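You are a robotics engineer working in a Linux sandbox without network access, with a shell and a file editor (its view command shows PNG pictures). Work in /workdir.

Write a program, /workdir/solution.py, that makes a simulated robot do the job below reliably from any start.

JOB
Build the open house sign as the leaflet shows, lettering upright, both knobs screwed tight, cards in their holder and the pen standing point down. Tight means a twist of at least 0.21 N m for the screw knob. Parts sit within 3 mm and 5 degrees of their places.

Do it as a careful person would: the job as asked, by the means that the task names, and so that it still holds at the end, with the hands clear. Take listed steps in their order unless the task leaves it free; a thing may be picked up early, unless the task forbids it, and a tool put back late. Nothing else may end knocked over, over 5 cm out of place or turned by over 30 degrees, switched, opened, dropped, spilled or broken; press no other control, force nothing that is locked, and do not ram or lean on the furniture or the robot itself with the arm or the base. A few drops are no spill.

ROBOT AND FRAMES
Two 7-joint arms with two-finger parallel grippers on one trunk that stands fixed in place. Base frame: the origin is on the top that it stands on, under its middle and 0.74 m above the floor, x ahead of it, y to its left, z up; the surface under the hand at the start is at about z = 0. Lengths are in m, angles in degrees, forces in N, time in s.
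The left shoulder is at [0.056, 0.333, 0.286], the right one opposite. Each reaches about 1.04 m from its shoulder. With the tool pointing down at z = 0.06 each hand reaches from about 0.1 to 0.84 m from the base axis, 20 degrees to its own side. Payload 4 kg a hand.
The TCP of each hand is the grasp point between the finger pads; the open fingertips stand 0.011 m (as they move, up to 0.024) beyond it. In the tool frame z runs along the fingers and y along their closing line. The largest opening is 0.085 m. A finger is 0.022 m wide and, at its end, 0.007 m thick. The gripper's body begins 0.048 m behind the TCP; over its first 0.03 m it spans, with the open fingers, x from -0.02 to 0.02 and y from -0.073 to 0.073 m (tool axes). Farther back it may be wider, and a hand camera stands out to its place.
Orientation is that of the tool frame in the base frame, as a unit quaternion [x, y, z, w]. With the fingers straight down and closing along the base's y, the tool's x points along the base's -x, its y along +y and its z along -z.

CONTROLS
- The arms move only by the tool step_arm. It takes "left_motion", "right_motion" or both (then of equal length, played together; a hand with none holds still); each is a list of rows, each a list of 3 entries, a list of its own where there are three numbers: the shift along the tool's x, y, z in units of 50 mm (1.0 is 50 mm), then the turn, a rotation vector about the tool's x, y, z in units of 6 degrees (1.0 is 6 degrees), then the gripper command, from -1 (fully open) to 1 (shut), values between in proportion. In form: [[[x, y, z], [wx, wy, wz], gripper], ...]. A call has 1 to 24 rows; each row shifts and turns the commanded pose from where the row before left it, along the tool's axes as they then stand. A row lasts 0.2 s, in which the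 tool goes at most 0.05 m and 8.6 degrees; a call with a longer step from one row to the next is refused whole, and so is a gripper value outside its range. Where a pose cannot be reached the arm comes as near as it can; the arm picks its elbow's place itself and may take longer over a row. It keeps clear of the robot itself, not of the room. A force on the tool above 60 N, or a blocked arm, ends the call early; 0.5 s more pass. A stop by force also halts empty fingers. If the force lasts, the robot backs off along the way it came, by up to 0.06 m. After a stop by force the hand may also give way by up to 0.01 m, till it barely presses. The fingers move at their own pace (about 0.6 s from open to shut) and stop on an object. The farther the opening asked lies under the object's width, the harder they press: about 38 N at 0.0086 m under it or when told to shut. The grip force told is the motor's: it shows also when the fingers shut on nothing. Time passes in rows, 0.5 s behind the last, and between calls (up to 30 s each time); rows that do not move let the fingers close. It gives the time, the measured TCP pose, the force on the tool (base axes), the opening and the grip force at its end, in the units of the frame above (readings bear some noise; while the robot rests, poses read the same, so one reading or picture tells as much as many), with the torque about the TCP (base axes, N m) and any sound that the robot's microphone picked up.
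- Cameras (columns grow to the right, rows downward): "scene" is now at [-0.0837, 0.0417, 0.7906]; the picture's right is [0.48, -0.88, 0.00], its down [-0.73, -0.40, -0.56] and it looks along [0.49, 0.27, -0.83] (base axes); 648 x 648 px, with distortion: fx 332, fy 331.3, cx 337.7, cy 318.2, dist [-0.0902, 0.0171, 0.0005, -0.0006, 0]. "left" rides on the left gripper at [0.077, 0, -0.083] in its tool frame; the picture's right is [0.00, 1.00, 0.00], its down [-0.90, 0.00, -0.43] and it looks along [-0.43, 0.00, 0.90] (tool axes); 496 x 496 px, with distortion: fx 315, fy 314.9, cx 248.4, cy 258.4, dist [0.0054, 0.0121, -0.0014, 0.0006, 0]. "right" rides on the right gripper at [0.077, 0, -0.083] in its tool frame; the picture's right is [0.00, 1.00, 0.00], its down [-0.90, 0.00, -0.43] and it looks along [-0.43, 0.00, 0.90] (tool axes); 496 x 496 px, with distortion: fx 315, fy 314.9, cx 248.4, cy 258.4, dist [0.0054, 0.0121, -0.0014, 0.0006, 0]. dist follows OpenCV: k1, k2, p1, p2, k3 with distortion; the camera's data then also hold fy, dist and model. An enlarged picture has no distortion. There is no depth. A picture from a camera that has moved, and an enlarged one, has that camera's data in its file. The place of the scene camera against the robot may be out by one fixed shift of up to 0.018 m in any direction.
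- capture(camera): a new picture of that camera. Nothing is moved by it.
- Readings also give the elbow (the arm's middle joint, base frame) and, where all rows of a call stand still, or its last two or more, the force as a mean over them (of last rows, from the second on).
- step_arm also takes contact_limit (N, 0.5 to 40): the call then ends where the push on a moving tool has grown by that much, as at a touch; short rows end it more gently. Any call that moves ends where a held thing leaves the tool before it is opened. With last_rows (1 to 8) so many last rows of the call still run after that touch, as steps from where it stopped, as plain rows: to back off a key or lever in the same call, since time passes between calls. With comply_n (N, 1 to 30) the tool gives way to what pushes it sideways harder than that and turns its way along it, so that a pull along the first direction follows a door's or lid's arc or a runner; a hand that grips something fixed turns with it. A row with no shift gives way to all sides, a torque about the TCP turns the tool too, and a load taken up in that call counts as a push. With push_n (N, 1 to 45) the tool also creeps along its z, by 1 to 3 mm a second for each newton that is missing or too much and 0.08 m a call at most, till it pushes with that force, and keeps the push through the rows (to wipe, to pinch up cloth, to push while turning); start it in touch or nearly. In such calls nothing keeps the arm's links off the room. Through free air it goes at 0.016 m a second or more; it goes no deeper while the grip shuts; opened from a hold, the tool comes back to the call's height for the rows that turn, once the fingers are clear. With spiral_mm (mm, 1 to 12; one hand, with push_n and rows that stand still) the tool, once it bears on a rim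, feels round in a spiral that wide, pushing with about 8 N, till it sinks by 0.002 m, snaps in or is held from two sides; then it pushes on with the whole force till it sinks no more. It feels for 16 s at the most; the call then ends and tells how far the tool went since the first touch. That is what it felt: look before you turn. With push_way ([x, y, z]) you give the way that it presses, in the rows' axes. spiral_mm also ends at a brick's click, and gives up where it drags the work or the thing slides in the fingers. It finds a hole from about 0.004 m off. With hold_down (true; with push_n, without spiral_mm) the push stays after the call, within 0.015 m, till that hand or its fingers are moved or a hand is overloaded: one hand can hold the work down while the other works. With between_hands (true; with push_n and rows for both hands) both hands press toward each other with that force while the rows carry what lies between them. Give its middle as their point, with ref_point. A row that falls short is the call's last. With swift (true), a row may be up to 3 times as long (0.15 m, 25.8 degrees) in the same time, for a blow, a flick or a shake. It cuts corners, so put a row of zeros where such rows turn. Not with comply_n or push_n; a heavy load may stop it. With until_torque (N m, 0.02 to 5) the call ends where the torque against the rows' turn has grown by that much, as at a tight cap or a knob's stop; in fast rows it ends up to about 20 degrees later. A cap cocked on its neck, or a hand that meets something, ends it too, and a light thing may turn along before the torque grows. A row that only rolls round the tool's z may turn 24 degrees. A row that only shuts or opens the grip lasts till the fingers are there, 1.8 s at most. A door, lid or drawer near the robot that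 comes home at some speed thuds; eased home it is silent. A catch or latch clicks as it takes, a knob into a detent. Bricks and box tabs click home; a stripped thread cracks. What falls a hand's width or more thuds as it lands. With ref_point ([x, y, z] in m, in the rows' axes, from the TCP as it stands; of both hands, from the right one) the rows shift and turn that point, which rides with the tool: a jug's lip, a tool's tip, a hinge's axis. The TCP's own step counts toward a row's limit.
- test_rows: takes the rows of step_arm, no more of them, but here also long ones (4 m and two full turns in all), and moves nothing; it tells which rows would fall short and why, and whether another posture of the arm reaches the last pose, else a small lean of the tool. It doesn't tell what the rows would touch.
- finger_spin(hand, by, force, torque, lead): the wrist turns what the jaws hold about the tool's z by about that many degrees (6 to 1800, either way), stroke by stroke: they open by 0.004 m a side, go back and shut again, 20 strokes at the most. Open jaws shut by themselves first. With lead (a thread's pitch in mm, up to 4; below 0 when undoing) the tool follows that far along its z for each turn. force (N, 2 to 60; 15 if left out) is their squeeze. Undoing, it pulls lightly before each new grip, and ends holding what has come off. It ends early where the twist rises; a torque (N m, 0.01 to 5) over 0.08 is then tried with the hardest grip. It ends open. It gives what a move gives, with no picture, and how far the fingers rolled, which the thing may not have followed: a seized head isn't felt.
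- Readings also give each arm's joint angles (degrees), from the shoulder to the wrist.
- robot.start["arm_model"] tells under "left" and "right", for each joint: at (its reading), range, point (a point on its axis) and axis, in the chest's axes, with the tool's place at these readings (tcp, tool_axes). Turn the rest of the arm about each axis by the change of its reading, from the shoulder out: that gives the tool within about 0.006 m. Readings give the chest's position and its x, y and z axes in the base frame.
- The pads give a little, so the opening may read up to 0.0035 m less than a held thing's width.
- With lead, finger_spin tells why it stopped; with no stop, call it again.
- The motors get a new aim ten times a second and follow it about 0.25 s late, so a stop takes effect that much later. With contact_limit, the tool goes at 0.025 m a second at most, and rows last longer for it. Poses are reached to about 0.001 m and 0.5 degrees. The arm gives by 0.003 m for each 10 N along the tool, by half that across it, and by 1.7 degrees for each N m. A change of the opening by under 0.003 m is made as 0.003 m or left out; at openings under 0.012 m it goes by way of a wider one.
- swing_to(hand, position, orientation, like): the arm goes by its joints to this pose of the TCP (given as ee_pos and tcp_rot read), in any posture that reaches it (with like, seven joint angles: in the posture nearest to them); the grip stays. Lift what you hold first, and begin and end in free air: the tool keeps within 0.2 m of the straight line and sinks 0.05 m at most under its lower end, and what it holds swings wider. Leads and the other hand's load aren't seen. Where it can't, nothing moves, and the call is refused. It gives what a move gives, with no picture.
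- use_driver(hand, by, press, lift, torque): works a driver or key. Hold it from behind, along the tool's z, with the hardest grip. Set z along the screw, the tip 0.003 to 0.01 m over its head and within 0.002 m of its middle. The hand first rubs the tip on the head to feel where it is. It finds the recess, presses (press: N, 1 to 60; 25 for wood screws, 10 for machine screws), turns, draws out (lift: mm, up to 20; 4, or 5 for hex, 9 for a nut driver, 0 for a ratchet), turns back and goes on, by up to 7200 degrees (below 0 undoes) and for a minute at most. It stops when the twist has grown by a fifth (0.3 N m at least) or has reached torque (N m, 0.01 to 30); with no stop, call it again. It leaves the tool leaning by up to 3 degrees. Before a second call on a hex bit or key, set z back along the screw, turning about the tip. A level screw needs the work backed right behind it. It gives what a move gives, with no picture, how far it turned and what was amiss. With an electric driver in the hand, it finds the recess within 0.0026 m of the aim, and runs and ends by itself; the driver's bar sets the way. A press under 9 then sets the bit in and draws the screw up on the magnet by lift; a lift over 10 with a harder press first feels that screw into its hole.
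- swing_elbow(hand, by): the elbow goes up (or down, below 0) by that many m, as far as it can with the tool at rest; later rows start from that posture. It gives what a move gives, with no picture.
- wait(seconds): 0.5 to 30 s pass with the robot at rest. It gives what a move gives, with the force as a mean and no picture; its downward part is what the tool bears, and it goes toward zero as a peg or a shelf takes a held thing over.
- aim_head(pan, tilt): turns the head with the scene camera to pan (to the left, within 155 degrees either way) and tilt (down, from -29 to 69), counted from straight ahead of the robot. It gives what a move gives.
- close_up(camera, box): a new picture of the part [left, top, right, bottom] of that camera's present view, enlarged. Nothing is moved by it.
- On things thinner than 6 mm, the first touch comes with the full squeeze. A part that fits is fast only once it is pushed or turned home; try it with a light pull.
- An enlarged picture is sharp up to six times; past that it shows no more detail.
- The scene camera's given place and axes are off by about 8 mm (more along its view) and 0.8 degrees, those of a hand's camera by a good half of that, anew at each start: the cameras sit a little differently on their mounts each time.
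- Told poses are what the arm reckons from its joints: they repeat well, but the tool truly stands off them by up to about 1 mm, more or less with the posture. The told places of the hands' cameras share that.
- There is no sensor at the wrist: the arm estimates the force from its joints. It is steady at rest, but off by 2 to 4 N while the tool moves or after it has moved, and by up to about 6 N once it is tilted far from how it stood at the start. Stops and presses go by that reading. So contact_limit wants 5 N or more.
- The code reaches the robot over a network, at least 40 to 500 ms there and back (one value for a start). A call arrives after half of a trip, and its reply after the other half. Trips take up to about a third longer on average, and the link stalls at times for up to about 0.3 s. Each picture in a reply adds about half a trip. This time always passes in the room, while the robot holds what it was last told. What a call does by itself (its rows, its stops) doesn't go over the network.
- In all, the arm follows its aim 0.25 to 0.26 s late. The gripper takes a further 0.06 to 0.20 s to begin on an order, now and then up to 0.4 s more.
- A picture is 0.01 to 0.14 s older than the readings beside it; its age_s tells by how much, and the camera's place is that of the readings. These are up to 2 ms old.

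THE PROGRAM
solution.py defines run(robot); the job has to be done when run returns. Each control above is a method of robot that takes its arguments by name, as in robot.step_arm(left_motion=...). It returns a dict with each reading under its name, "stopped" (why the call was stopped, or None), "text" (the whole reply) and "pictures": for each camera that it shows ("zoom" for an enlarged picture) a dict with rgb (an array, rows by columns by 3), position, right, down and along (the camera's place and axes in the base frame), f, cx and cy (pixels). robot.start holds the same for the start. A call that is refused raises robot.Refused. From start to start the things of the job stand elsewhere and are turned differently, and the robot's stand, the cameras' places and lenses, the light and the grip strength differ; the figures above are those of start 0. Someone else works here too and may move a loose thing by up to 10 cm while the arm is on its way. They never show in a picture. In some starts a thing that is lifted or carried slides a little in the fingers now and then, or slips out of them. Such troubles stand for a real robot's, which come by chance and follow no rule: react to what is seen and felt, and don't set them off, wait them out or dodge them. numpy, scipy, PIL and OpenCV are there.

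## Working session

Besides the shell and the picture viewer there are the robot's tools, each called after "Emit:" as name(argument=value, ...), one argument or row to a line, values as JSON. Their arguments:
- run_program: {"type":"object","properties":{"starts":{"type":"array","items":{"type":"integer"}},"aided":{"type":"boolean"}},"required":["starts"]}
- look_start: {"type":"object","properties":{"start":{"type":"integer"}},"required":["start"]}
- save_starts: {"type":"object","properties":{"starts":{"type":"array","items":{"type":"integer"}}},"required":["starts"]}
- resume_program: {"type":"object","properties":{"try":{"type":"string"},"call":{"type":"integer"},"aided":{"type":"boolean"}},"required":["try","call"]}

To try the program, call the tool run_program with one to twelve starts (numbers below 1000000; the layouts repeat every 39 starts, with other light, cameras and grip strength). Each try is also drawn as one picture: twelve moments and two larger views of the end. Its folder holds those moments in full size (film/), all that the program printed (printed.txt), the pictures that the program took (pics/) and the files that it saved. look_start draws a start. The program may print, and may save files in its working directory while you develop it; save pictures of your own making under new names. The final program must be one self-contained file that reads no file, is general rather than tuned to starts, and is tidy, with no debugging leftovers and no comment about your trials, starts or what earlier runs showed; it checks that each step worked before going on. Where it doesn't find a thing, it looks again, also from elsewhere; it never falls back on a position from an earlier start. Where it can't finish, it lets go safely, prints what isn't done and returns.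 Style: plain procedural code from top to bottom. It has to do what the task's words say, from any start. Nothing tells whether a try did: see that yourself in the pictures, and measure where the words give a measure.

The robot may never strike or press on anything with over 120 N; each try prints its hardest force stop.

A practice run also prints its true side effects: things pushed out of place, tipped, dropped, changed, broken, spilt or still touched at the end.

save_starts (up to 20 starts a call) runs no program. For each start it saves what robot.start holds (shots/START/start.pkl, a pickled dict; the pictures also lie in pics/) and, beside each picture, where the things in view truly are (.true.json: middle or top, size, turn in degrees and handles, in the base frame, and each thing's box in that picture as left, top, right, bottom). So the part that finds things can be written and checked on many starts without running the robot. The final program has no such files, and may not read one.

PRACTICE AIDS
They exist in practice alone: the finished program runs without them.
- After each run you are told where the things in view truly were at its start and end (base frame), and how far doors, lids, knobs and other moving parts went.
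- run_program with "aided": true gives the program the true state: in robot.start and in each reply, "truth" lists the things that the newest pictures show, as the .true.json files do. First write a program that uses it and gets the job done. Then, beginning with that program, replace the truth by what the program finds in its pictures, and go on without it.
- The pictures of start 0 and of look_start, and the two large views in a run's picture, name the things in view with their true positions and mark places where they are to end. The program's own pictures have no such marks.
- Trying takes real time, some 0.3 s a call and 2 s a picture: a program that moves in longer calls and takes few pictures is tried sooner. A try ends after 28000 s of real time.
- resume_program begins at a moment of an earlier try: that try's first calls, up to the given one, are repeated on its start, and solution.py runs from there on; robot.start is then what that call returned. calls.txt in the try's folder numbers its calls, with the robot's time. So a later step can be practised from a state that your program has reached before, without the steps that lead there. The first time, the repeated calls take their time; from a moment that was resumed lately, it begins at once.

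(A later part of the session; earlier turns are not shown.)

```bash
cd /workdir && cat src/a_geom.py src/b_fit.py src/c_arm.py
```

```text
import cv2
import numpy as np
from scipy.spatial.transform import Rotation

# ---------------------------------------------------------------- frames

X, Y, Z = np.eye(3)


def frame(p=(0, 0, 0), R=None):
    T = np.eye(4)
    T[:3, 3] = p
    if R is not None:
        T[:3, :3] = R
    return T


def turn(axis, degrees):
    return frame(R=cv2.Rodrigues(np.radians(degrees) * np.asarray(axis, float))[0])


def nudge(x):
    """Frame from a shift (m) and a rotation vector (degrees)."""
    return frame(x[:3], cv2.Rodrigues(np.radians(np.asarray(x[3:6], float)))[0])


def offset(T):
    """Shift (m) and rotation vector (degrees) of a frame."""
    return np.r_[T[:3, 3], np.degrees(Rotation.from_matrix(T[:3, :3]).as_rotvec())]


def inv(T):
    return frame(-T[:3, :3].T @ T[:3, 3], T[:3, :3].T)


def apply(T, points):
    return np.asarray(points, float) @ T[:3, :3].T + T[:3, 3]


def norm(v):
    return np.linalg.norm(v, axis=-1)


def unit(v):
    v = np.asarray(v, float)
    return v / np.maximum(norm(v), 1e-12)[..., None]


def angle(a, b):
    return np.degrees(np.arccos(np.clip(unit(a) @ unit(b), -1, 1)))


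def heading(v):
    return np.degrees(np.arctan2(v[1], v[0]))


def wrap(degrees):
    return (degrees + 180) % 360 - 180


def shifted(T, d):
    return frame(d) @ T


def about(point, T):
    """The turn T taken about a point."""
    return frame(point) @ T @ frame(-np.asarray(point))


# ---------------------------------------------------------------- edge models
# An edge is a row: two ends, the normals of its two faces, and 1 if it shows only as an outline.

def box_edges(lo, hi):
    rows = []
    for k in range(3):
        i, j = (k + 1) % 3, (k + 2) % 3
        for si in (-1, 1):
            for sj in (-1, 1):
                a = np.array(lo, float)
                a[i], a[j] = (hi if si > 0 else lo)[i], (hi if sj > 0 else lo)[j]
                b = a.copy()
                b[k] = hi[k]
                rows.append(np.r_[a, b, si * np.eye(3)[i], sj * np.eye(3)[j], 0])
    return np.array(rows)


def rim_edges(corners, z, up=Z):
    pts = np.c_[np.array(corners, float), np.full(len(corners), z)]
    return np.array([np.r_[a, b, up, up, 0] for a, b in zip(pts, np.roll(pts, -1, 0))])


def rectangle(x, y, half_x, half_y):
    return [(x - half_x, y - half_y), (x + half_x, y - half_y), (x + half_x, y + half_y), (x - half_x, y + half_y)]


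def circle(x, y, radius, sides=24):
    a = np.arange(sides) * 2 * np.pi / sides
    return np.c_[x + radius * np.cos(a), y + radius * np.sin(a)]


def lathe_edges(profile, creases=(), sides=36):
    """Edges of a body turned about z from (radius, z) points that go from foot to top."""
    a = np.arange(sides + 1) * 2 * np.pi / sides
    ring = np.c_[np.cos(a), np.sin(a), 0 * a]
    between = unit(ring[1:] + ring[:-1])
    points = [r * ring + z * Z for r, z in profile]
    faces = [unit((z1 - z0) * between + (r0 - r1) * Z) for (r0, z0), (r1, z1) in zip(profile, profile[1:])]
    faces = [np.tile(-Z, (sides, 1))] + faces + [np.tile(Z, (sides, 1))]
    rows = []
    for k, p in enumerate(points):
        rows.append(np.c_[p[:-1], p[1:], faces[k], faces[k + 1], np.full(sides, k not in creases)])
        if k:
            rows.append(np.c_[points[k - 1][:-1], p[:-1], faces[k], np.roll(faces[k], 1, 0), np.ones(sides)])
    return np.vstack(rows)


def solid(lo, hi, T=None):
    """A box as its middle's frame and its half sizes."""
    lo, hi = np.array(lo, float), np.array(hi, float)
    middle = frame((lo + hi) / 2)
    return (middle if T is None else T @ middle), (hi - lo) / 2


def placed(T, solids):
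    return [(T @ S, half) for S, half in solids]


def hidden(eye, points, solids, margin=0.0):
    """Which points lie behind one of the solids, seen from the eye."""
    out = np.zeros(len(points), bool)
    for S, half in solids:
        o = (eye - S[:3, 3]) @ S[:3, :3]
        d = (points - eye) @ S[:3, :3] + 1e-12
        t0, t1 = (-half - margin - o) / d, (half + margin - o) / d
        near, far = np.minimum(t0, t1).max(1), np.maximum(t0, t1).min(1)
        out |= (near < far) & (near < 1) & (near > 0)
    return out

# ---------------------------------------------------------------- fitting models to pictures

def project(view, points):
    """Pixels of points given in the camera's frame."""
    return points[..., :2] / np.maximum(points[..., 2:], 1e-3) * view['f'] + view['centre']


def pick(image, uv):
    """The nearest pixels; the rim's for points outside the picture."""
    at = np.clip(uv + 0.5, 0, np.array(image.shape[1::-1]) - 1).astype(np.int32)
    return image[at[..., 1], at[..., 0]]


def edge_points(view, model, M, screens=(), step=5.0):
    """Points on the edges that show, and their directions; M takes the model into the camera's frame."""
    E = model['edges']
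    eye = np.linalg.inv(M)[:3, 3]
    sight = unit(eye - (E[:, :3] + E[:, 3:6]) / 2)
    first, second = (sight * E[:, 6:9]).sum(1) > 0, (sight * E[:, 9:12]).sum(1) > 0
    E = E[np.where(E[:, 12] > 0, first != second, first | second)]
    E = E[(apply(M, E[:, :3])[:, 2] > 0.02) & (apply(M, E[:, 3:6])[:, 2] > 0.02)]
    length = norm(project(view, apply(M, E[:, :3])) - project(view, apply(M, E[:, 3:6])))
    ends = np.cumsum(np.minimum(length, 4000))
    marks = np.arange(step / 2, ends[-1] if len(ends) else 0, step)
    which = np.searchsorted(ends, marks)
    share = (ends[which] - marks) / np.minimum(length, 4000)[which]
    along = E[which, 3:6] - E[which, :3]
    points = E[which, 3:6] - share[:, None] * along
    seen = pick(view['open'], project(view, apply(M, points))) > 0
    points, along = points[seen], unit(along[seen])
    seen = ~hidden(eye, points, model['cores'], -0.0004) & ~hidden(np.zeros(3), apply(M, points), screens, -0.0004)
    return points[seen], along[seen]


def edge_normals(view, M, points, along):
    uv = project(view, apply(M, points))
    tangent = unit(project(view, apply(M, points + 1e-4 * along)) - uv)
    return uv, tangent[:, ::-1] * [1, -1]


def sample(image, uv):
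    uv = uv.astype(np.float32)
    return cv2.remap(image, uv[..., 0], uv[..., 1], cv2.INTER_LINEAR, borderMode=cv2.BORDER_REPLICATE)


def nearest_edges(view, uv, normal, reach):
    """For each point the likeliest edge across it: how far off in pixels, and how clear (0 to 1)."""
    span = int(np.ceil(reach)) + 2
    steps = np.arange(-span, span + 1)
    line = uv[:, None] + steps[None, :, None] * normal[:, None]
    side = (normal[:, ::-1] * [1, -1])[:, None]
    profile = sum(sample(view['image'], line + k * side) for k in (-2, -1, 0, 1, 2)) / 5
    slope = norm(profile[:, 2:] - profile[:, :-2])
    mid, before, after = slope[:, 1:-1], slope[:, :-2], slope[:, 2:]
    clear = mid ** 2 / (mid ** 2 + view['faint'] ** 2) * ((mid >= before) & (mid > after))
    best = np.argmax(clear * mid ** 0.3 * np.exp(-0.5 * (steps[2:-2] / (0.6 * reach)) ** 2), 1)
    rows = np.arange(len(uv))
    m, b, a = mid[rows, best], before[rows, best], after[rows, best]
    fine = np.clip(0.5 * (a - b) / np.maximum(2 * m - a - b, 1e-9), -0.5, 0.5)
    return steps[2:-2][best] + fine, clear[rows, best]


def fit(jobs, sigma, reach, step=5.0):
    """Finds the numbers x (0 give or take sigma) that lay models on their edges in pictures.

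    A job is (view, model, function from x to the model's frame in the camera's, screens in the camera's frame).
    reach is how far off (m) the edges may be at first. Gives x and, for each job, how many edge points it has and found."""
    sigma = np.array(sigma, float)
    x = np.zeros(len(sigma))
    free = np.flatnonzero(sigma)
    tally = np.zeros((len(jobs), 2))
    for narrowing in (1, 0.6, 0.35, 0.2, 0.1, 0.05, 0):
        marks = []
        for k, (view, model, place, screens) in enumerate(jobs):
            M = place(x)
            points, along = edge_points(view, model, M, screens, step)
            tally[k] = 0
            if len(points) < 4:
                continue
            uv, normal = edge_normals(view, M, points, along)
            scale = view['f'] / np.median(apply(M, points)[:, 2])
            pixels = np.clip(reach * narrowing * scale, 2.5, 60)
            off, clear = nearest_edges(view, uv, normal, pixels)
            tally[k] = len(off), np.sum(clear * np.exp(-0.5 * (off / max(1.2, 0.0003 * scale)) ** 2))
            marks.append((view, place, points, uv + off[:, None] * normal, normal, clear, pixels))
        for _ in range(3):
            H, g = np.eye(len(free)), -x[free] / sigma[free]
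            for view, place, points, goal, normal, clear, pixels in marks:
                M = place(x)
                now = project(view, apply(M, points))
                miss = ((goal - now) * normal).sum(1)
                J = np.zeros((len(points), len(free)))
                for i, k in enumerate(free):
                    moved = place(x + 1e-3 * sigma * (np.arange(len(x)) == k))
                    if not np.array_equal(moved, M):
                        J[:, i] = ((project(view, apply(moved, points)) - now) * normal).sum(1) * 1e3
                weight = clear / (1 + (miss / (0.3 * pixels)) ** 2) ** 2 / (0.6 * pixels) ** 2
                H += J.T @ (weight[:, None] * J)
                g += J.T @ (weight * miss)
            x[free] += np.linalg.solve(H, g) * sigma[free]
    return x, tally

# ---------------------------------------------------------------- the arm's shape and reach

SHOULDER = np.array([0.06, 0.33, 0.286])
UPPER_ARM, FOREARM, HAND, SIDESTEP = 0.4208, 0.3143, 0.3095, 0.0246
JOINT_LOW = np.array([-150, -60, 10, -105, 8, -158])
JOINT_HIGH = np.array([150, 100, 141.5, 105, 112, 158])
DOWN = turn(Y, 180)
MOUNT = frame([0.077, 0, -0.0827]) @ turn(Z, 90) @ turn(X, -25.5)
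WIDEST = 0.0853
ROBOT_BODY = ([solid([-0.02, -0.048, 0], [0.02, 0.048, 0.34], frame(SHOULDER * [1, 1, 0]) @ turn(Z, a))
               for a in (0, 45, 90, 135)]
              + [solid([-0.05, -0.045, 0], [0.06, 0.045, 0.9])])


def fingertip(width):
    """How far the fingers end beyond the TCP."""
    return np.sqrt(0.0575 ** 2 - (width / 2 - 0.0057) ** 2) - 0.033


def chain(a, b, count, xs, radius):
    """Balls along a finger's link from a to b (both given as y, z)."""
    return [(x, y, z, radius) for y, z in np.linspace(a, b, count) for x in xs]


def hand_balls(width):
    """The gripper, its camera and the wrist as balls (x, y, z, radius) in the tool's frame."""
    w, tip = width / 2, fingertip(width)
    crank = 0.8 * (1 - width / WIDEST)
    knuckle = (0.0306 + 0.0317 * np.cos(crank - 0.12), -0.0835 + 0.0317 * np.sin(crank - 0.12))
    joint = (w + 0.0257, tip - 0.052)
    finger = (chain((w, tip), (w + 0.0065, tip), 2, (-0.011, 0, 0.011), 0)
              + chain((w + 0.0033, tip - 0.007), (w + 0.0033, tip - 0.034), 4, (-0.0077, 0.0077), 0.0033)
              + chain((w + 0.008, tip - 0.011), (w + 0.008, tip - 0.035), 3, (-0.003, 0.003), 0.005)
              + chain((w + 0.016, tip - 0.044), joint, 2, (0,), 0.008)
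              + chain(joint, knuckle, 5, (0,), 0.0075)
              + chain((0.046, -0.08), (0.046, -0.08), 1, (0,), 0.012)
              + chain((w + 0.0085, tip - 0.0445), (0.0132, -0.0775), 3, (-0.0135, 0.0135), 0.006))
    side = finger + [(-0.015, 0.022, -0.08, 0.016), (0.015, 0.022, -0.08, 0.016), (0.058, 0.025, -0.175, 0.025)]
    middle = ([(0, 0, -0.1, 0.038), (0.083, 0, -0.097, 0.021), (0.055, 0, -0.112, 0.014),
               (-0.04, 0, -0.105, 0.02), (-0.04, 0, -0.128, 0.02)]
              + [(0, 0, z, 0.046) for z in (-0.135, -0.17, -0.21, -0.25)] + [(0, 0, -HAND, 0.06)])
    return np.vstack([side, np.array(side) * [1, -1, 1, 1], middle])


HAND_BALLS = np.array([hand_balls(mm / 1000) for mm in range(86)], np.float32)


def balls_at(width):
    return HAND_BALLS[np.clip(np.round(np.asarray(width) * 1000).astype(int), 0, 85)]


def clearance(tools, balls, solids, floor=0.0):
    """The least gap (up to 0.04 m) between the balls and the table or the solids, for each pose of the tool."""
    tools = tools.astype(np.float32)
    centres = balls[..., :3].astype(np.float32) @ tools[:, :3, :3].transpose(0, 2, 1) + tools[:, None, :3, 3]
    radii = np.broadcast_to(balls[..., 3], centres.shape[:2])
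    least = np.minimum((centres[..., 2] - radii).min(1) - floor, 0.04)
    lo, hi = centres.min(0) - radii[0, :, None] - 0.04, centres.max(0) + radii[0, :, None] + 0.04
    for S, half in solids:
        span = np.abs(S[:3, :3]) @ half
        near = ((lo < S[:3, 3] + span) & (hi > S[:3, 3] - span)).all(1)
        if near.any():
            q = np.abs((centres[:, near] - np.float32(S[:3, 3])) @ np.float32(S[:3, :3])) - np.float32(half)
            outside = np.maximum(q, 0)
            gaps = np.sqrt(np.einsum('nki,nki->nk', outside, outside)) - radii[:, near]
            least = np.minimum(least, np.where(gaps > 0, gaps, -1).min(1))
    return least


def turns(axis, degrees):
    return Rotation.from_rotvec(np.radians(degrees)[:, None] * axis).as_matrix()


def joints_for(tools):
    """Angles of joints 1, 2, 4, 5, 6 and 7 for poses of the tool, with the elbow up and joint 3 at zero."""
    x, y, h = (tools[:, :3, 3] - HAND * tools[:, :3, 2] - SHOULDER).T
    r = np.sqrt(np.maximum(x * x + y * y - SIDESTEP ** 2, 1e-6))
    d = np.hypot(r, h)
    lift = np.arccos(np.clip((UPPER_ARM ** 2 + d * d - FOREARM ** 2) / (2 * UPPER_ARM * d), -1, 1))
    bend = np.arccos(np.clip((d * d - UPPER_ARM ** 2 - FOREARM ** 2) / (2 * UPPER_ARM * FOREARM), -1, 1))
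    j1, j2, j4 = np.degrees([np.arctan2(SIDESTEP, r) - np.arctan2(y, x), np.arctan2(r, h) - lift, bend])
    W = turns(Y, -j2 - j4) @ turns(Z, j1) @ tools[:, :3, :3]
    j5, j6, j7 = np.degrees([np.arctan2(W[:, 1, 2], W[:, 0, 2]), np.arccos(np.clip(W[:, 2, 2], -1, 1)),
                             np.arctan2(-W[:, 2, 1], W[:, 2, 0])])
    return np.c_[j1, j2, j4, j5, j6, j7]


def tools_for(joints):
    j1, j2, j4, j5, j6, j7 = joints.T
    plane = turns(Z, -j1)
    upper, fore = plane @ turns(Y, j2), plane @ turns(Y, j2 + j4)
    tools = np.tile(np.eye(4), (len(joints), 1, 1))
    tools[:, :3, :3] = fore @ turns(Z, j5) @ turns(Y, j6) @ turns(Z, j7 + 180)
    tools[:, :3, 3] = (SHOULDER + SIDESTEP * plane[:, :, 1] + UPPER_ARM * upper[:, :, 2] + FOREARM * fore[:, :, 2]
                       + HAND * tools[:, :3, 2])
    return tools


def strain(tools):
    """Zero for poses that the arm reaches with ease, more near its limits, infinite beyond them."""
    joints = joints_for(tools)
    spare = np.minimum(joints - JOINT_LOW, JOINT_HIGH - joints) / [20, 20, 5, 30, 15, 25]
    return np.where(spare.min(1) < 0, np.inf, (np.maximum(1 - spare, 0) ** 2).sum(1))
```

```bash
cd /workdir && cat src/d_parts.py src/e_move.py src/f_see.py
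```

```text
# ---------------------------------------------------------------- the parts of the kit
# Each part's frame has z up and y along the sign, as the part stands in the finished sign.

MAT_TOP = 0.008
POST_X, POST_Y, POST_HEIGHT = 0.035, 0.098, 0.147
RECESS, PEN_HOLE = (-0.03, 0.04, -0.006), (-0.03, -0.075, -0.026)
KNOB_SHAPE = [(0.011, 0), (0.011, 0.0124), (0.015, 0.016), (0.015, 0.028), (0.0103, 0.0347), (0.005, 0.0373)]
PEN_SHAPE = [(0.001, 0), (0.0055, 0.016), (0.0055, 0.118), (0.0038, 0.128)]
UPRIGHT, ON_FACE, ON_END = [np.eye(4)], [turn(Y, 90)], [turn(X, 90)]
HALF_TURNS = [np.eye(4), turn(Z, 180)]
ALL_ROUND = [turn(Z, a) for a in range(0, 360, 15)]


def grid(*axes):
    return np.stack(np.meshgrid(*axes, indexing='ij'), -1).reshape(-1, len(axes))


def steps(first, last, step):
    return np.linspace(first, last, int(np.ceil((last - first) / step - 1e-6)) + 1)


def skeleton(solids, spacing):
    """Points along the edges of solids."""
    points = []
    for S, half in solids:
        inner = grid(*(steps(-h, h, spacing) for h in half))
        points.append(apply(S, inner[(np.abs(inner) > half - 1e-9).sum(1) >= 2]))
    return np.vstack(points)


def face_points(S, half):
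    """Points well within the faces of a solid."""
    shares = grid(*[[-1, -0.7, -0.25, 0.25, 0.7, 1]] * 3)
    return apply(S, shares[(np.abs(shares) == 1).sum(1) == 1] * half)


def ways_to_grip(lo, hi, axis, points, leans, enough, seats=((0, 0, 0),)):
    """Tool poses that close across one axis of the box lo..hi, with one of its points at one of the tool's seats.

    Gives the poses, their widths, and their pad areas on the box as a share of what is enough."""
    lo, hi, across = np.array(lo), np.array(hi), np.eye(3)[axis]
    way = -Z if axis < 2 else X
    square = frame(R=np.c_[np.cross(across, way), across, way])
    attitudes = [turn(across, a) @ square @ flip @ inv(frame(seat)) for a in leans for flip in HALF_TURNS for seat in seats]
    poses = np.array([shifted(T, p + across * ((lo + hi) / 2 - p)) for p in points for T in attitudes])
    width = hi[axis] - lo[axis]
    pad = grid(steps(-0.01, 0.01, 0.002), [0], fingertip(width) - steps(0.001, 0.037, 0.002))
    spots = pad @ poses[:, :3, :3].transpose(0, 2, 1) + poses[:, None, :3, 3]
    hold = ((spots > lo) & (spots < hi)).all(2).sum(1) * 4e-6 / enough
    return poses[hold > 0.6], np.full((hold > 0.6).sum(), width), hold[hold > 0.6]


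def make_kind(colour, hull, edges=None, cores=None, outline=None, grips=(), **more):
    """All that is known of a kind of part.

    hull: boxes that hold it, the main one first; cores: boxes within it; outline: the box that it looks like;
    twins: turns that leave it the same; lookalikes: turns that leave its outline nearly the same;
    lies: how it may be found; rests: how it may be put down; rack: the boxes of the rack that it comes in."""
    hull = [solid(*box) for box in hull]
    kind = dict(colour=colour, hull=hull, middle=hull[0][0][:3, 3], skin=skeleton(hull, 0.016),
                cores=hull if cores is None else [solid(*box) for box in cores],
                outline=solid(*outline) if outline else hull[0],
                edges=np.vstack(edges or [box_edges(S[:3, 3] - half, S[:3, 3] + half) for S, half in hull]),
                twins=UPRIGHT, lookalikes=UPRIGHT, lies=UPRIGHT, rests=[], rack=[], marks=[])
    kind.update(more)
    kind['paint'] = [(colour, face_points(*kind['outline']))] + kind['marks']
    if grips:
        poses, widths, holds = (np.concatenate(each) for each in zip(*(ways_to_grip(*grip) for grip in grips)))
        fits = clearance(poses, balls_at(widths + 0.007), hull, -1) > 0.002
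        poses, widths, holds = poses[fits], widths[fits], holds[fits]
        sights = (kind['skin'] - (poses @ MOUNT)[:, None, :3, 3]) @ (poses @ MOUNT)[:, :3, :3]
        unseen = (sights[..., 1] < -0.77 * sights[..., 2]).any(1)
        aside = norm((poses[:, :3, 3] + 0.006 * poses[:, :3, 2] - kind['middle'])[:, :2])
        kind.update(grasps=poses, widths=widths,
                    costs=12 * np.maximum(1 - holds, 0) ** 2 + 1.5 * unseen + (aside / 0.035) ** 2)
    return kind


def base_kind():
    body = [-0.065, -0.125, -0.026], [0.065, 0.125, 0]
    holes = [rectangle(POST_X, y, 0.0073, 0.0073) for y in (-POST_Y, POST_Y)]
    holes += [circle(*PEN_HOLE[:2], 0.006), rectangle(*RECESS[:2], 0.014, 0.051)]
    return make_kind('walnut', [body], [box_edges(*body)] + [rim_edges(hole, 0) for hole in holes],
                     lookalikes=HALF_TURNS)


def leaflet_kind():
    kind = make_kind('white', [([-0.001, -0.21, 0], [0.001, 0.21, 0.31])], lies=[turn(Y, 31)])
    prop = solid([-0.001, -0.21, -0.27], [0.001, 0.21, 0], frame([0, 0, 0.31]) @ turn(Y, -38))
    kind['hull'] = kind['hull'] + [prop]
    kind['skin'] = skeleton(kind['hull'], 0.05)
    return kind


def post_kind():
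    body = [-0.01, -0.01, 0], [0.01, 0.01, POST_HEIGHT]
    tenon = [-0.007, -0.007, -0.017], [0.007, 0.007, 0]
    stud = [-0.004, -0.004, POST_HEIGHT], [0.004, 0.004, POST_HEIGHT + 0.02]
    box = box_edges(*body)
    notched = (box[:, [1, 2, 4, 5]] == [0.01, POST_HEIGHT] * 2).all(1)
    notch = [(-0.01, 0.01), (-0.005, 0.01), (-0.005, 0.004), (0.005, 0.004), (0.005, 0.01), (0.01, 0.01)]
    edges = [box[~notched], rim_edges(notch, POST_HEIGHT)[:-1], box_edges([-0.007, -0.007, -0.015], tenon[1]),
             lathe_edges([(0.004, POST_HEIGHT), (0.004, POST_HEIGHT + 0.019)], sides=16),
             [np.r_[x, 0.01, 0, x, 0.01, POST_HEIGHT - 0.01, Y, Y, 0] for x in (-0.0036, 0.0036)]]
    points = grid([0], [0], [0.13, 0.115, 0.1, 0.085])
    return make_kind('white', [body, tenon, stud], edges,
                     [body, ([-0.003, -0.003, POST_HEIGHT], [0.003, 0.003, POST_HEIGHT + 0.019])],
                     grips=[(*body, axis, points, range(-90, 91, 15), 5e-4) for axis in (0, 1)],
                     lookalikes=ALL_ROUND[::6], lies=UPRIGHT + ON_FACE, rests=ON_FACE + ON_END,
                     rack=[solid([-0.014, -0.014, -0.018], [0.014, 0.014, 0])])


def panel_kind(colour, height, sunk):
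    body = [-0.003, -0.093, 0], [0.003, 0.093, height]
    points = grid([0], steps(-0.024, 0.024, 0.006), height + steps(-0.006, 0.015, 0.003))
    return make_kind(colour, [body], grips=[(*body, 0, points, range(-24, 25, 3), 4e-4)],
                     lies=UPRIGHT + ON_FACE, rack=[solid([-0.011, -0.1, 0], [0.011, 0.1, sunk])])


def rail_kind():
    body = [-0.011, -0.118, 0], [0.011, 0.118, 0.01]
    holes = [rim_edges(circle(0, y, 0.0049), 0.01) for y in (-POST_Y, POST_Y)]
    points = grid([0], steps(-0.024, 0.024, 0.006), steps(0.006, 0.021, 0.003))
    return make_kind('white', [body], [box_edges(*body)] + holes,
                     grips=[(*body, 0, points, range(-24, 1, 6), 2.2e-4)], twins=HALF_TURNS,
                     lies=[frame(0.012 * Z)] + UPRIGHT, rests=UPRIGHT,
                     rack=[solid([-0.021, y - 0.006, -0.012], [0.021, y + 0.006, 0]) for y in (-0.059, 0.059)])


def knob_kind():
    band = [-0.015, -0.002, 0.016], [0.015, 0.002, 0.028]
    seats = grid([-0.004, 0, 0.004], [0], [0.004, 0.009, 0.013])
    lookalikes = [np.eye(4), turn(X, 180)] + [Rz @ turn(X, a) for Rz in ALL_ROUND[::2] for a in (90, 125, 154)]
    return make_kind('brass', [([-0.015, -0.015, 0], [0.015, 0.015, 0.0373])], [lathe_edges(KNOB_SHAPE, [0])],
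                     [([-0.0075, -0.0075, 0], [0.0075, 0.0075, 0.034]), ([-0.01, -0.01, 0.016], [0.01, 0.01, 0.028])],
                     ([-0.0105, -0.0105, 0.005], [0.0105, 0.0105, 0.033]),
                     [(*band, 0, [0.022 * Z], steps(-180, 0, 7.5), 4.5e-5, seats)],
                     twins=ALL_ROUND, lookalikes=lookalikes, rests=UPRIGHT + ON_END)


def block_grips(body):
    height, along = body[1][2], steps(-0.048, 0.048, 0.008)
    return [(*body, 0, grid([0], along, steps(height - 0.021, height + 0.009, 0.005)), steps(-75, 0, 7.5), 3.5e-4),
            (*body, 2, grid(steps(-0.015, 0.015, 0.005), along, [0]), range(0, 180, 15), 2e-4)]


def holder_kind():
    body = [-0.013, -0.05, 0], [0.013, 0.05, 0.028]
    return make_kind('black', [body], [box_edges(*body), rim_edges(rectangle(0, 0, 0.0085, 0.046), 0.028)],
                     grips=block_grips(body), twins=HALF_TURNS, lies=UPRIGHT + ON_END, rests=UPRIGHT + ON_END,
                     lookalikes=[turn(Y, a) for a in (0, -12, 12, -25, 25, 90, 180, 270)])


def cards_kind():
    body = [-0.007, -0.0445, 0], [0.007, 0.0445, 0.051]
    stripe = [np.r_[side * 0.007, -0.0445, 0.047, side * 0.007, 0.0445, 0.047, side * X, side * X, 0]
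              for side in (-1, 1)]
    return make_kind('white', [body], [box_edges(*body), stripe], grips=block_grips(body), twins=HALF_TURNS,
                     lies=UPRIGHT + ON_FACE + ON_END, rests=UPRIGHT + ON_FACE + ON_END,
                     lookalikes=[np.eye(4), turn(Y, 10), turn(Y, -10), turn(X, 180)],
                     marks=[('teal', grid([-0.007, 0.007], steps(-0.04, 0.04, 0.01), [0.049]))])


def pen_kind():
    barrel = [-0.0055, -0.002, 0.03], [0.0055, 0.002, 0.118]
    return make_kind('teal', [([-0.0055, -0.0055, 0], [0.0055, 0.0055, 0.128])], [lathe_edges(PEN_SHAPE, [3], 24)],
                     [([-0.0038, -0.0038, 0.016], [0.0038, 0.0038, 0.118])],
                     ([-0.004, -0.004, 0.02], [0.004, 0.004, 0.126]),
                     [(*barrel, 0, grid([0], [0], [0.095, 0.11]), steps(-90, 0, 7.5), 9e-5,
                       grid([0], [0], [0.006, 0.014]))],
                     twins=ALL_ROUND, lies=UPRIGHT + ON_END, rests=ON_END, lookalikes=[np.eye(4), turn(X, 180)],
                     rack=[solid([-0.012, -0.012, 0], [0.012, 0.012, 0.022])])


def make_kit():
    """The things of the job, in the order in which they are looked for."""
    post, knob = post_kind(), knob_kind()
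    return {'mat': make_kind('grey', [([-0.14, -0.36, 0], [0.14, 0.36, MAT_TOP])]), 'base': base_kind(),
            'leaflet': leaflet_kind(), 'rail': rail_kind(), 'first post': post, 'second post': post,
            'red panel': panel_kind('red', 0.086, 0.03), 'green strip': panel_kind('green', 0.03, 0.013),
            'blue strip': panel_kind('blue', 0.03, 0.013), 'pen': pen_kind(), 'first knob': knob,
            'second knob': knob, 'holder': holder_kind(), 'cards': cards_kind()}

# ---------------------------------------------------------------- moving the left arm

hand = {}    # robot, readings, aim (the commanded pose), opening, eye (the camera in the tool's frame), load
things = {}  # by name: kind, pose (None while unknown) and the solids of its rack
clutter = []  # solids for whatever else stands on the table


class Trouble(Exception):
    """A step did not work."""


def tool_pose(side='left'):
    readings = hand['readings']
    return frame(readings[side + '_ee_pos'], Rotation.from_quat(readings[side + '_tcp_rot']).as_matrix())


def rows_along(start, path, grip, pace=0.04):
    rows = []
    for goal in path:
        shift, spin = goal[:3, 3] - start[:3, 3], offset(inv(start) @ goal)[3:]
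        count = int(max(1, np.ceil(norm(shift) / pace), np.ceil(norm(spin) / 7.5)))
        for i in range(count):
            axes = (start @ nudge(np.r_[0, 0, 0, spin * i / count]))[:3, :3]
            rows.append([(axes.T @ shift / count / 0.05).tolist(), (spin / count / 6).tolist(), grip])
        start = goal
    return rows


def grip_command():
    return float(np.clip(1 - 2 * hand['opening'] / WIDEST, -1, 1))


def follow(path, pace=0.04, **options):
    """Takes the tool through the poses. Gives why it was stopped, or None."""
    rows = rows_along(hand['aim'], path, grip_command(), pace)
    for i in range(0, len(rows), 24):
        hand['readings'] = hand['robot'].step_arm(left_motion=rows[i:i + 24], **options)
        stopped = hand['readings']['stopped']
        if stopped:
            settle()
            hand['aim'] = tool_pose()
            return stopped
    hand['aim'] = path[-1]
    return None


def move(path, **options):
    """Like follow, where the whole way has to be free."""
    stopped = follow(path, **options)
    if stopped:
        raise Trouble('the arm was stopped: ' + stopped)
    miss = offset(inv(path[-1]) @ tool_pose())
    if norm(miss[:3]) > 0.006 or norm(miss[3:]) > 2:
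        raise Trouble('the arm fell short of its aim')


def settle():
    hand['readings'] = hand['robot'].wait(seconds=0.5)


def set_opening(width):
    """Opens or shuts the fingers, and gives the opening that they reach."""
    hand['opening'] = min(width, WIDEST)
    follow([hand['aim']])
    return hand['readings']['left_grip_width']


def obstacles(*leave_out):
    """The solids that the hand has to keep clear of."""
    return ROBOT_BODY + clutter + [each for thing in things.values() for each in thing['rack']] + hulls(*leave_out)


def carried_balls():
    balls = balls_at(hand['readings']['left_grip_width'])
    if not hand['load']:
        return balls
    name, within = hand['load']
    points = apply(within, things[name]['kind']['skin'])
    return np.vstack([balls, np.c_[points, np.full(len(points), 0.001)]])


def raised(T, z):
    return shifted(T, Z * max(z - T[2, 3], 0))


def route(goal):
    """The lowest clear way to a pose: straight up, across by the joints, straight down."""
    start, balls = hand['aim'], carried_balls()
    solids = obstacles(hand['load'] and hand['load'][0])
    best, best_gap = None, 0.003
    for z in np.arange(min(start[2, 3], goal[2, 3]), 0.56, 0.015):
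        ends = np.array([raised(start, z), raised(goal, z)])
        joints = joints_for(ends)
        count = 2 + int(max(np.abs(joints[1] - joints[0]).max() / 2, norm(ends[1, :3, 3] - ends[0, :3, 3]) / 0.01))
        across = tools_for(np.linspace(*joints, count))
        gap = clearance(across, balls, solids).min()
        if gap > best_gap and np.allclose(across[[0, -1]], ends, atol=1e-4) and (joints[:, 4] < 116).all():
            best, best_gap = [ends[0], *across[3:-2:3], ends[1]], gap
        if best_gap > 0.02:
            break
    if best is None:
        raise Trouble('there is no clear way for the arm')
    return best


def square_elbow():
    """Brings the elbow back over the arm's line, which keeps the wrist's joints where they were planned."""
    j1, j2, j4, j5, j6, j7 = joints_for(hand['aim'][None])[0].tolist()
    now = hand['readings']['left_joint angles']
    if abs(now[2]) > 12 or abs(now[6] - j7) > 15:
        try:
            hand['readings'] = hand['robot'].swing_to(
                hand='left', position=hand['aim'][:3, 3].tolist(), like=[j1, j2, 0, j4, j5, j6, j7],
                orientation=Rotation.from_matrix(hand['aim'][:3, :3]).as_quat().tolist())
        except hand['robot'].Refused:
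            pass


def travel(goal):
    path = route(goal)
    if path[0][2, 3] > hand['aim'][2, 3] + 0.002:
        move(path[:1])
    move(path[1:])
    square_elbow()
    if goal[2, 3] < hand['aim'][2, 3] - 0.0001:
        move([goal], pace=0.03)


def park_right_arm():
    """Lifts the right hand, then takes it off to its own side."""
    start = tool_pose('right')
    high = raised(start, 0.38)
    rows = rows_along(start, [high, frame([0.35, -0.3, high[2, 3]], high[:3, :3])], -1)
    for i in range(0, len(rows), 24):
        hand['readings'] = hand['robot'].step_arm(right_motion=rows[i:i + 24])

# ---------------------------------------------------------------- pictures

# Colours as log red/green, log blue/green and log brightness, less the mat's; and how much they vary.
COLOURS = {
    'grey': ([0, 0, -0.03], [0.04, 0.045, 0.17]),
    'wood': ([0.18, -0.27, 0.4], [0.05, 0.08, 0.4]),
    'walnut': ([0.18, -0.07, 0.05], [0.07, 0.06, 0.3]),
    'white': ([0, -0.02, 0.75], [0.05, 0.06, 0.33]),
    'black': ([0.02, 0, -0.8], [0.06, 0.06, 0.33]),
    'brass': ([0.27, -1.05, 0], [0.15, 0.3, 0.7]),
    'green': ([-0.42, -0.33, -0.1], [0.17, 0.12, 0.4]),
    'red': ([0.8, 0, 0], [0.27, 0.12, 0.4]),
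    'blue': ([-0.22, 0.38, 0], [0.12, 0.16, 0.4]),
    'teal': ([-0.8, 0.02, -0.1], [0.3, 0.08, 0.4]),
}


def fill_hull(image, uv, value):
    corners = np.round(np.clip(uv, -20000, 20000)).astype(np.int32)
    cv2.fillConvexPoly(image, cv2.convexHull(corners), value)


def make_view(picture, width):
    """A hand picture made ready for use; 'open' marks where the fingers are not in the way."""
    rgb = picture['rgb'].astype(np.float32)
    image = cv2.GaussianBlur(np.sqrt(rgb + 10) / 5, (0, 0), 0.8)
    logs = np.log(cv2.GaussianBlur(rgb, (0, 0), 0.8) + 8)
    axes = Rotation.from_matrix(np.array([picture['right'], picture['down'], picture['along']]).T).as_matrix()
    view = dict(image=image, faint=max(1.5 * np.median(norm(image[:, 2:] - image[:, :-2])), 0.025),
                tint=np.dstack([logs[..., 0] - logs[..., 1], logs[..., 2] - logs[..., 1], logs.mean(2)]),
                tool=frame(picture['position'], axes) @ inv(MOUNT), f=picture['f'],
                centre=np.array([picture['cx'], picture['cy']]), open=np.zeros(rgb.shape[:2], np.uint8))
    view['open'][3:min(int(picture['cy'] + 0.66 * picture['f']), len(rgb) - 3), 3:-3] = 1
    balls = balls_at(width)
    for side in (-1, 1):
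        finger = balls[(side * balls[:, 1] >= 0) & (balls[:, 2] > -0.085)]
        rims = finger[:, None, :3] + (finger[:, None, 3:] + hand['blur']) * unit(grid(*[[-1, 0, 1]] * 3))
        points = apply(inv(hand['eye']), rims.reshape(-1, 3))
        fill_hull(view['open'], project(view, points[points[:, 2] > 0.015]), 0)
    return view


def look(points=None, margin=0.012):
    """A picture from the left hand at rest, enlarged to the given points (base frame)."""
    lens = hand['robot'].start['pictures']['left']
    size = full = len(lens['rgb'])
    corner = np.zeros(2)
    if points is not None:
        seen = apply(inv(tool_pose() @ hand['eye']), points)
        uv = project(dict(f=lens['f'], centre=np.array([lens['cx'], lens['cy']])), seen)
        rim = margin * lens['f'] / np.maximum(seen[:, 2:], 0.03)
        lo, hi = np.clip((uv - rim).min(0), 0, full), np.clip((uv + rim).max(0), 0, full)
        size = int(np.clip((hi - lo).max(), full / 6 + 1, full))
        corner = np.clip((lo + hi - size) / 2, 0, full - size)
    left, top = (int(c) for c in corner)
    picture = hand['robot'].close_up(camera='left', box=[left, top, left + size, top + size])['pictures']['zoom']
    return make_view(picture, hand['readings']['left_grip_width'])


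def into_camera(view):
    return inv(view['tool'] @ hand['eye'])


def likeness(view, colour):
    """For each pixel, how surely it has the colour. Until the mat's tint is known: how much greyer it is than most."""
    if hand['tint'] is None:
        warmth = view['tint'][..., 0] - view['tint'][..., 1]
        return np.clip((np.percentile(warmth[view['open'] > 0], 75) - warmth) / 0.3, 0, 1)
    if 'fits' not in view:
        view['fits'] = {name: (1 + (((view['tint'] - hand['tint'] - np.float32(mean)) / np.float32(spread)) ** 2).sum(2) / 6) ** -4
                        for name, (mean, spread) in COLOURS.items()}
    return view['fits'][colour] / (sum(view['fits'].values()) + 0.002)


def known(*leave_out):
    return [thing for name, thing in things.items() if name not in leave_out and thing['pose'] is not None]


def screens(view, *leave_out):
    """What may hide a thing, as solids in the camera's frame."""
    solids = [each for thing in things.values() for each in thing['rack']]
    for thing in known('mat', *leave_out):
        solids += placed(thing['pose'], thing['kind']['cores'])
    return placed(into_camera(view), solids)


def unclaimed(view, solids):
    """Marks the pixels that show neither the fingers nor one of the solids."""
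    free = view['open'].copy()
    for S, half in solids:
        points = apply(into_camera(view), skeleton([(S, half)], 0.1))
        if (points[:, 2] > 0.02).sum() > 2:
            fill_hull(free, project(view, points[points[:, 2] > 0.02]), 0)
    return free.astype(np.float32)


def hulls(*leave_out):
    return [each for thing in known(*leave_out) for each in placed(thing['pose'], thing['kind']['hull'])]
```

```bash
cd /workdir && cat src/g_find.py src/h_plan.py
```

```text
# ---------------------------------------------------------------- finding things

def over(name, spots):
    """How far spots (x, y) lie within the rim of a flat thing; below zero outside it."""
    S, half = placed(things[name]['pose'], things[name]['kind']['hull'])[0]
    return (half[:2] - np.abs((spots - S[:2, 3]) @ S[:2, :2])).min(-1)


def floor_at(spots):
    """The height of the table, the mat or the base at spots (x, y)."""
    z = np.zeros(len(spots))
    for name, top in (('mat', MAT_TOP), ('base', MAT_TOP + 0.026)):
        if things[name]['pose'] is not None:
            z[over(name, spots) > 0] = top
    return z


def resting(kind, rest, spots, yaws):
    """Poses of a part that rests so with its middle over the spots, turned by the yaws."""
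    poses = np.tile(np.eye(4), (len(spots), 1, 1))
    poses[:, :3, :3] = turns(Z, yaws) @ rest[:3, :3]
    poses[:, :2, 3] = spots - (poses[:, :3, :3] @ kind['middle'])[:, :2]
    poses[:, 2, 3] = floor_at(spots) + rest[2, 3] - (kind['edges'][:, :3] @ rest[2, :3]).min()
    return poses


def outline_scores(kind, poses, maps, depth):
    """For each pose, how well and how evenly the part's colour lies inside its outline and not outside."""
    S, half = kind['outline']
    contrasts, shown, lengths = [], [], []
    for view, colour, free in maps:
        M = (into_camera(view) @ poses @ S).astype(np.float32)
        sight = unit(-np.einsum('nji,nj->ni', M[:, :3, :3], M[:, :3, 3]))
        for axis, extent, direction in zip(np.eye(3), half, M.T[:3, :3].transpose(0, 2, 1)):
            across = np.cross(sight, axis)
            along = np.linspace(-0.7, 0.7, 2 + int(4 * extent / half.max()), dtype=np.float32) * np.float32(extent)
            for side in (-1, 1):
                rims = np.sign(side * across) * half + np.multiply.outer([-depth, depth], side * unit(across))
                rims = np.einsum('nij,snj->sni', M[:, :3, :3], rims.astype(np.float32)) + M[:, :3, 3]
                uv = project(view, rims[:, None] + along[:, None, None] * direction)
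                counts = pick(free, uv).prod(0)
                within, without = pick(colour, uv)
                contrasts.append((counts * (within - without)).sum(0) / np.maximum(counts.sum(0), 1))
                shown.append(counts.mean(0))
                lengths.append(np.sqrt(norm(across) * extent))
    contrasts, shown, lengths = np.reshape([contrasts, shown, lengths], (3, len(maps), 6, -1))
    weights = shown * lengths / lengths.sum(1, keepdims=True)
    total = weights.sum((0, 1)) + 0.15
    mean = (weights * contrasts).sum((0, 1)) / total
    uneven = (weights * np.maximum(mean - contrasts, 0)).sum((0, 1)) / total
    return (mean - 0.5 * uneven) * np.minimum(weights.sum(1).max(0) / 0.7, 1)


def search(name, views, lies, near, radius):
    """The likeliest poses of a thing within a radius of a spot, going by its colour and outline; the best first."""
    kind = things[name]['kind']
    half = np.sort(kind['outline'][1])
    step = np.clip(half[1] / 4, 0.003, 0.02)
    claimed = [(S, size + 0.002) for S, size in hulls(name, 'mat', 'base')]
    maps = [(view, cv2.GaussianBlur(likeness(view, kind['colour']), (0, 0), 0.7), unclaimed(view, claimed))
            for view in views]
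    spots = grid(*(steps(c - radius, c + radius, step) for c in near[:2]))
    yaw_step = min(np.degrees(1.5 * step / half[2]), 15)
    found = []
    for rest in lies:
        middles = (resting(kind, rest, spots, np.zeros(len(spots))) @ np.r_[kind['middle'], 1])[:, :3]
        hints = np.zeros(len(spots))
        for view, colour, free in maps:
            seen = apply(into_camera(view), middles)
            soft = cv2.GaussianBlur(colour * free, (0, 0), np.clip(0.6 * half[1] * view['f'] / seen[:, 2].mean(), 1, 30))
            hints += pick(soft * free, project(view, seen))
        yaws = np.arange(0, 360 if rest[2, 2] < 0.99 else 1 if kind['twins'] is ALL_ROUND else 180, yaw_step)
        best = np.argsort(-hints)[:min(30000 // len(yaws), 2000, np.count_nonzero(hints > 0.12))]
        if not len(best):
            continue
        trials = np.c_[np.repeat(spots[best], len(yaws), 0), np.tile(yaws, len(best))]
        scores = outline_scores(kind, resting(kind, rest, trials[:, :2], trials[:, 2]), maps, step)
        for _ in range(3):
            top = trials[np.argmax(scores)]
            alike = (norm(trials[:, :2] - top[:2]) < max(half[1], 0.015)) & (abs(wrap(trials[:, 2] - top[2])) < 30)
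            scores[alike] = -1
            finer = top + grid(*[np.linspace(-1, 1, 7)] * 3) * [step, step, yaw_step]
            poses = resting(kind, rest, finer[:, :2], finer[:, 2])
            close = outline_scores(kind, poses, maps, 0.75 * step)
            found.append((close.max(), poses[np.argmax(close)]))
    return sorted(found, key=lambda each: -each[0])


def paint_match(name, pose, views):
    """For each of a thing's colours, how much of it shows where it should."""
    kind, matches = things[name]['kind'], []
    for colour, points in kind['paint']:
        values = [[0.0]]
        for view in views:
            M = into_camera(view) @ pose
            uv = project(view, apply(M, points))
            seen = ((pick(view['open'], uv) > 0) & ~hidden(inv(M)[:3, 3], points, [kind['outline']], -0.0004)
                    & ~hidden(np.zeros(3), apply(M, points), screens(view, name), -0.0004))
            values.append(pick(likeness(view, colour), uv[seen]))
        matches.append(np.concatenate(values).mean())
    return matches


def best_fit(name, guesses, views, sigma, reach, axes=np.eye(4)):
    """Lays a thing on its edges from each guess, which is good to sigma (shifts and turns along the axes).

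    Gives the best pose, the share of its edges that was found and how well its colour matches."""
    kind, results = things[name]['kind'], []
    for guess in guesses:
        pivot = frame(apply(guess, kind['middle']), axes[:3, :3])
        rest = inv(pivot) @ guess
        jobs = [(view, kind, lambda x, M=into_camera(view) @ pivot: M @ nudge(x) @ rest, screens(view, name))
                for view in views]
        x, tally = fit(jobs, sigma, reach)
        pose = pivot @ nudge(x) @ rest
        results.append((pose, *tally.sum(0), paint_match(name, pose, views)))
    usual = max(np.median([points for _, points, _, _ in results]), 10)
    pose, points, found, paint = max(results, key=lambda r: (r[2] - 0.6 * r[1]) / usual + 0.5 * sum(r[3]))
    return pose, found / (points + 3), paint[0]


def lookalikes(kind, pose):
    return [pose @ about(kind['middle'], T) for T in kind['lookalikes']]


def spot(name, views, near, radius):
    """Finds a thing roughly in pictures from afar. Tells whether it was found."""
    kind = things[name]['kind']
    things[name]['pose'] = None
    found = search(name, views, kind['lies'][:1], near, radius)
    if not found or found[0][0] < 0.35:
        found = sorted(found + search(name, views, kind['lies'][1:], near, radius), key=lambda each: -each[0])
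    if not found or found[0][0] < 0.12:
        return False
    guesses, sigma = [found[0][1]], [0.004, 0.004, 0.004, 1, 1, 3]
    if name in ('mat', 'base'):
        sigma = [0.005, 0.005, 0, 0, 0, 2]
        guesses = [shifted(guess, shift) for guess in lookalikes(kind, found[0][1])
                   for shift in grid([-0.005, 0, 0.005], [-0.005, 0, 0.005], [0])]
    things[name].update(pose=best_fit(name, guesses, views, sigma, 0.005)[0], sure=False)
    return True


def calibrate(views, names, sigma, reach):
    """Finds how the camera truly sits on the hand, from flat things as seen from several sides."""
    def moved(name, x):
        dx, dy, yaw = x[6:].reshape(-1, 3)[names.index(name)]
        return things[name]['pose'] @ nudge([dx, dy, 0, 0, 0, yaw])

    def placing(view, name):
        return lambda x: inv(view['tool'] @ hand['eye'] @ nudge(x)) @ moved(name, x)

    jobs = [(view, things[name]['kind'], placing(view, name), screens(view, name)) for view in views for name in names]
    x, tally = fit(jobs, [sigma] * 3 + [sigma * 100] * 3 + [sigma, sigma, sigma * 200] * len(names), reach)
    hand['eye'] = hand['eye'] @ nudge(x)
    for name in names:
        things[name]['pose'] = moved(name, x)
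    return tally[:, 1].sum() / (tally[:, 0].sum() + 3)


def mat_tint(views):
    points = apply(things['mat']['pose'], grid(steps(-0.13, 0.13, 0.01), steps(-0.35, 0.35, 0.01), [MAT_TOP]))
    tints = []
    for view in views:
        uv = project(view, apply(into_camera(view), points))
        tints.append(pick(view['tint'], uv[pick(view['open'], uv) > 0]))
    return np.median(np.vstack(tints), 0)


def find_clutter(views):
    """Boxes round whatever is neither bare mat, bare table nor a known thing: low on the mat, high beside it."""
    cell, centre = 0.002, things['mat']['pose'][:2, 3]
    xs, ys = steps(-0.3, 0.3, cell) + centre[0], steps(-0.66, 0.66, cell) + centre[1]
    spots = grid(xs, ys)
    within = over('mat', spots)
    foreign, seen = np.abs(within) > 0.006, np.zeros(len(spots), bool)
    claimed = [(S, half + 0.004) for S, half in obstacles('mat')]
    for view in views:
        uv = project(view, apply(into_camera(view), np.c_[spots, (within > 0) * MAT_TOP]))
        tint = pick(view['tint'], uv) - hand['tint']
        warm = tint[:, 0] - tint[:, 1]
        free = pick(unclaimed(view, claimed), uv) > 0
        foreign &= ~free | np.where(within > 0, warm > 0.18, warm < 0.15)
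        seen |= free
    mask = (foreign & seen).reshape(len(xs), len(ys)).astype(np.uint8)
    count, labels = cv2.connectedComponents(cv2.morphologyEx(mask, cv2.MORPH_CLOSE, np.ones((3, 3), np.uint8)))
    solids = []
    for label in range(1, count):
        cells = labels.ravel() == label
        on_mat = within[cells].mean() > 0
        middle, size, yaw = cv2.minAreaRect(spots[cells].astype(np.float32))
        if cells.sum() >= (3 if on_mat else 100):
            top = 0.021 if on_mat else 0.15 if cells.sum() * cell ** 2 > 0.4 * size[0] * size[1] else 0.01
            half = np.array(size) / 2 + 0.002
            solids.append(solid([*-half, 0], [*half, top], frame([*middle, 0]) @ turn(Z, yaw)))
    return solids

# ---------------------------------------------------------------- choosing grasps and places

PICK_PLAY, RELEASE_PLAY, REGRASP_COST = 0.02, 0.009, 8.0


def make_place(pose, entry=0.0, hosts=(), aside=(0, 0, 0), cost=0.0, axial=False):
    """A pose for a part. entry: how deep it sinks into its hosts; aside: a step out from under an overhang."""
    way = [0 * Z, (entry + 0.008) * Z]
    if any(aside):
        way.append(way[-1] + 0.01 * Z + aside)
    return dict(pose=pose, entry=entry, hosts=hosts, way=np.array(way), cost=cost, axial=axial)


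def tool_costs(tools, widths, place, play, solids):
    """What it costs to have the hand at these poses, and to come and go there; infinite where it cannot be."""
    costs = 0.7 * (1 - tools[:, 2, 2] ** 2) / tools[:, 2, 2] ** 2 + 6 * tools[:, 2, 1] ** 2
    way = np.vstack([place['way'], place['way'][-1] + 0.1 * Z])
    for shift in way:
        costs += strain(shifted(tools, shift)) * (1 if shift[2] == 0 else 0.3)
    gaps = np.where(costs < np.inf, 0.04, 0)
    stops = [(way[0], 0)] + [(shift, play) for a, b in zip(way, way[1:])
                             for shift in np.linspace(a, b, 1 + int(np.ceil(norm(b - a) / 0.02)), endpoint=False)]
    for shift, wider in stops:
        live = gaps > 0.001
        if live.any():
            gaps[live] = np.minimum(gaps[live], clearance(shifted(tools[live], shift), balls_at(widths[live] + wider), solids))
    return np.where(gaps > 0.001, costs + (np.maximum(0.008 - gaps, 0) / 0.0025) ** 2, np.inf)


def place_costs(name, place, play, grasps, widths):
    """The cost of each grasp with the part at the place, and the tool's pose for it."""
    twins = np.array(things[name]['kind']['twins'])
    tools = place['pose'] @ twins[:, None] @ grasps
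    costs = np.full(tools.shape[:2], np.inf)
    fair = (tools[..., 2, 2] < (-0.999 if place['axial'] else -0.45)) & (np.abs(tools[..., 2, 1]) < 0.5)
    if place['axial']:
        fair &= norm(grasps[:, :2, 3]) < 0.0015
    if fair.any():
        tools[..., 3, 3] = 1
        costs[fair] = tool_costs(tools[fair], np.broadcast_to(widths, fair.shape)[fair], place, play, obstacles(name))
        costs[fair] += norm(tools[fair][:, :3, 0] - hand['aim'][:3, 0]) * 0.4
    best = np.argmin(costs, 0)
    return costs.min(0) + place['cost'], tools[best, np.arange(len(grasps))]


def free_spots(name, count=2):
    """Level spots with room for a part and a hand, away from where the sign is built."""
    radius = norm(things[name]['kind']['hull'][0][1])
    centre = things['mat']['pose'][:2, 3]
    spots = grid(steps(-0.25, 0.25, 0.015), steps(-0.47, 0.47, 0.015)) + centre
    within = over('mat', spots)
    spots = spots[(np.abs(within) > radius + 0.005) & (within > -0.11)]
    tools = np.array([frame([*at, z + 0.025]) @ turn(Z, heading(at - SHOULDER[:2]) + 180) @ DOWN
                      for at, z in zip(spots, floor_at(spots))])
    solids = [(S, half) for S, half in obstacles(name) if S[2, 3] + half[2] > MAT_TOP + 0.001]
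    solids.append(solid([-0.065, -0.125, 0], [0.065, 0.125, 0.2], things['base']['pose']))
    room = clearance(tools, np.array([[0, 0, 0.01, radius + 0.005], [0, 0, -0.12, 0.09]]), solids, -1)
    merit = room - 0.02 * strain(tools) - 0.03 * norm(spots - things['base']['pose'][:2, 3])
    chosen = []
    while len(chosen) < count and merit.max() > -0.5:
        chosen.append(spots[np.argmax(merit)])
        merit[norm(spots - chosen[-1]) < 0.1] = -1
    return chosen


def resting_places(name, rests):
    kind, places = things[name]['kind'], []
    for at in free_spots(name):
        for rest in rests:
            yaws = np.arange(0, 360 / len(kind['twins']) if rest[2, 2] > 0.99 else 360, 30.0)
            places += [make_place(pose) for pose in resting(kind, rest, np.tile(at, (len(yaws), 1)), yaws)]
    return places


def whence(name, goals):
    """The place from which a part is to be taken."""
    thing = things[name]
    near = min(goals, key=lambda goal: norm(goal['pose'][:3, 3] - thing['pose'][:3, 3]))
    if near['hosts'] and norm(near['pose'][:2, 3] - thing['pose'][:2, 3]) < 0.015:
        sunk = max(near['pose'][2, 3] + near['entry'] - thing['pose'][2, 3], 0)
        return make_place(thing['pose'], sunk + 0.004, aside=(near['way'][-1] - near['way'][1]) * [1, 1, 0])
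    return make_place(thing['pose'], 0.035)


def plan_move(name, goals, onward):
    """Chooses a grasp and where to put the part: at a goal, or at a rest from which the goal is in reach.

    onward keeps what has been worked out about the goals and rests from call to call."""
    kind = things[name]['kind']
    grasps = kind['grasps'], kind['widths']
    if not onward:
        onward.update(places=list(goals), costs=[place_costs(name, goal, RELEASE_PLAY, *grasps)[0] for goal in goals])
    start = whence(name, goals)
    costs, tools = place_costs(name, start, PICK_PLAY, *grasps)
    costs += kind['costs'] + things[name]['doubts']
    if np.min(costs + onward['costs']) > 3 * REGRASP_COST and len(onward['places']) == len(goals) and kind['rests']:
        rests = resting_places(name, kind['rests'])
        at_rest = np.array([place_costs(name, rest, PICK_PLAY, *grasps)[0] for rest in rests])
        best = np.min(onward['costs'], 0)
        for _ in range(3):
            by_rest = at_rest + (at_rest + kind['costs'] + best).min(1, keepdims=True) + REGRASP_COST
            best = np.minimum(best, by_rest.min(0))
        onward['places'] += rests
        onward['costs'] += list(by_rest)
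    totals = costs + onward['costs']
    place, grasp = np.unravel_index(np.argmin(totals), totals.shape)
    if totals[place, grasp] == np.inf:
        raise Trouble('there is no way to grip the ' + name)
    return dict(tool=tools[grasp], grasp=grasp, start=start, place=onward['places'][place], cost=totals[place, grasp])


def place_for_load(places):
    """The best of the places for the part as it sits in the hand, with its pose there; None if none will do."""
    name, within = hand['load']
    width = np.array([hand['readings']['left_grip_width']])
    options = [place_costs(name, place, RELEASE_PLAY, inv(within)[None], width) + (place,) for place in places]
    cost, tool, place = min(options, key=lambda option: option[0][0])
    return dict(place, pose=tool[0] @ within) if cost[0] < np.inf else None
```

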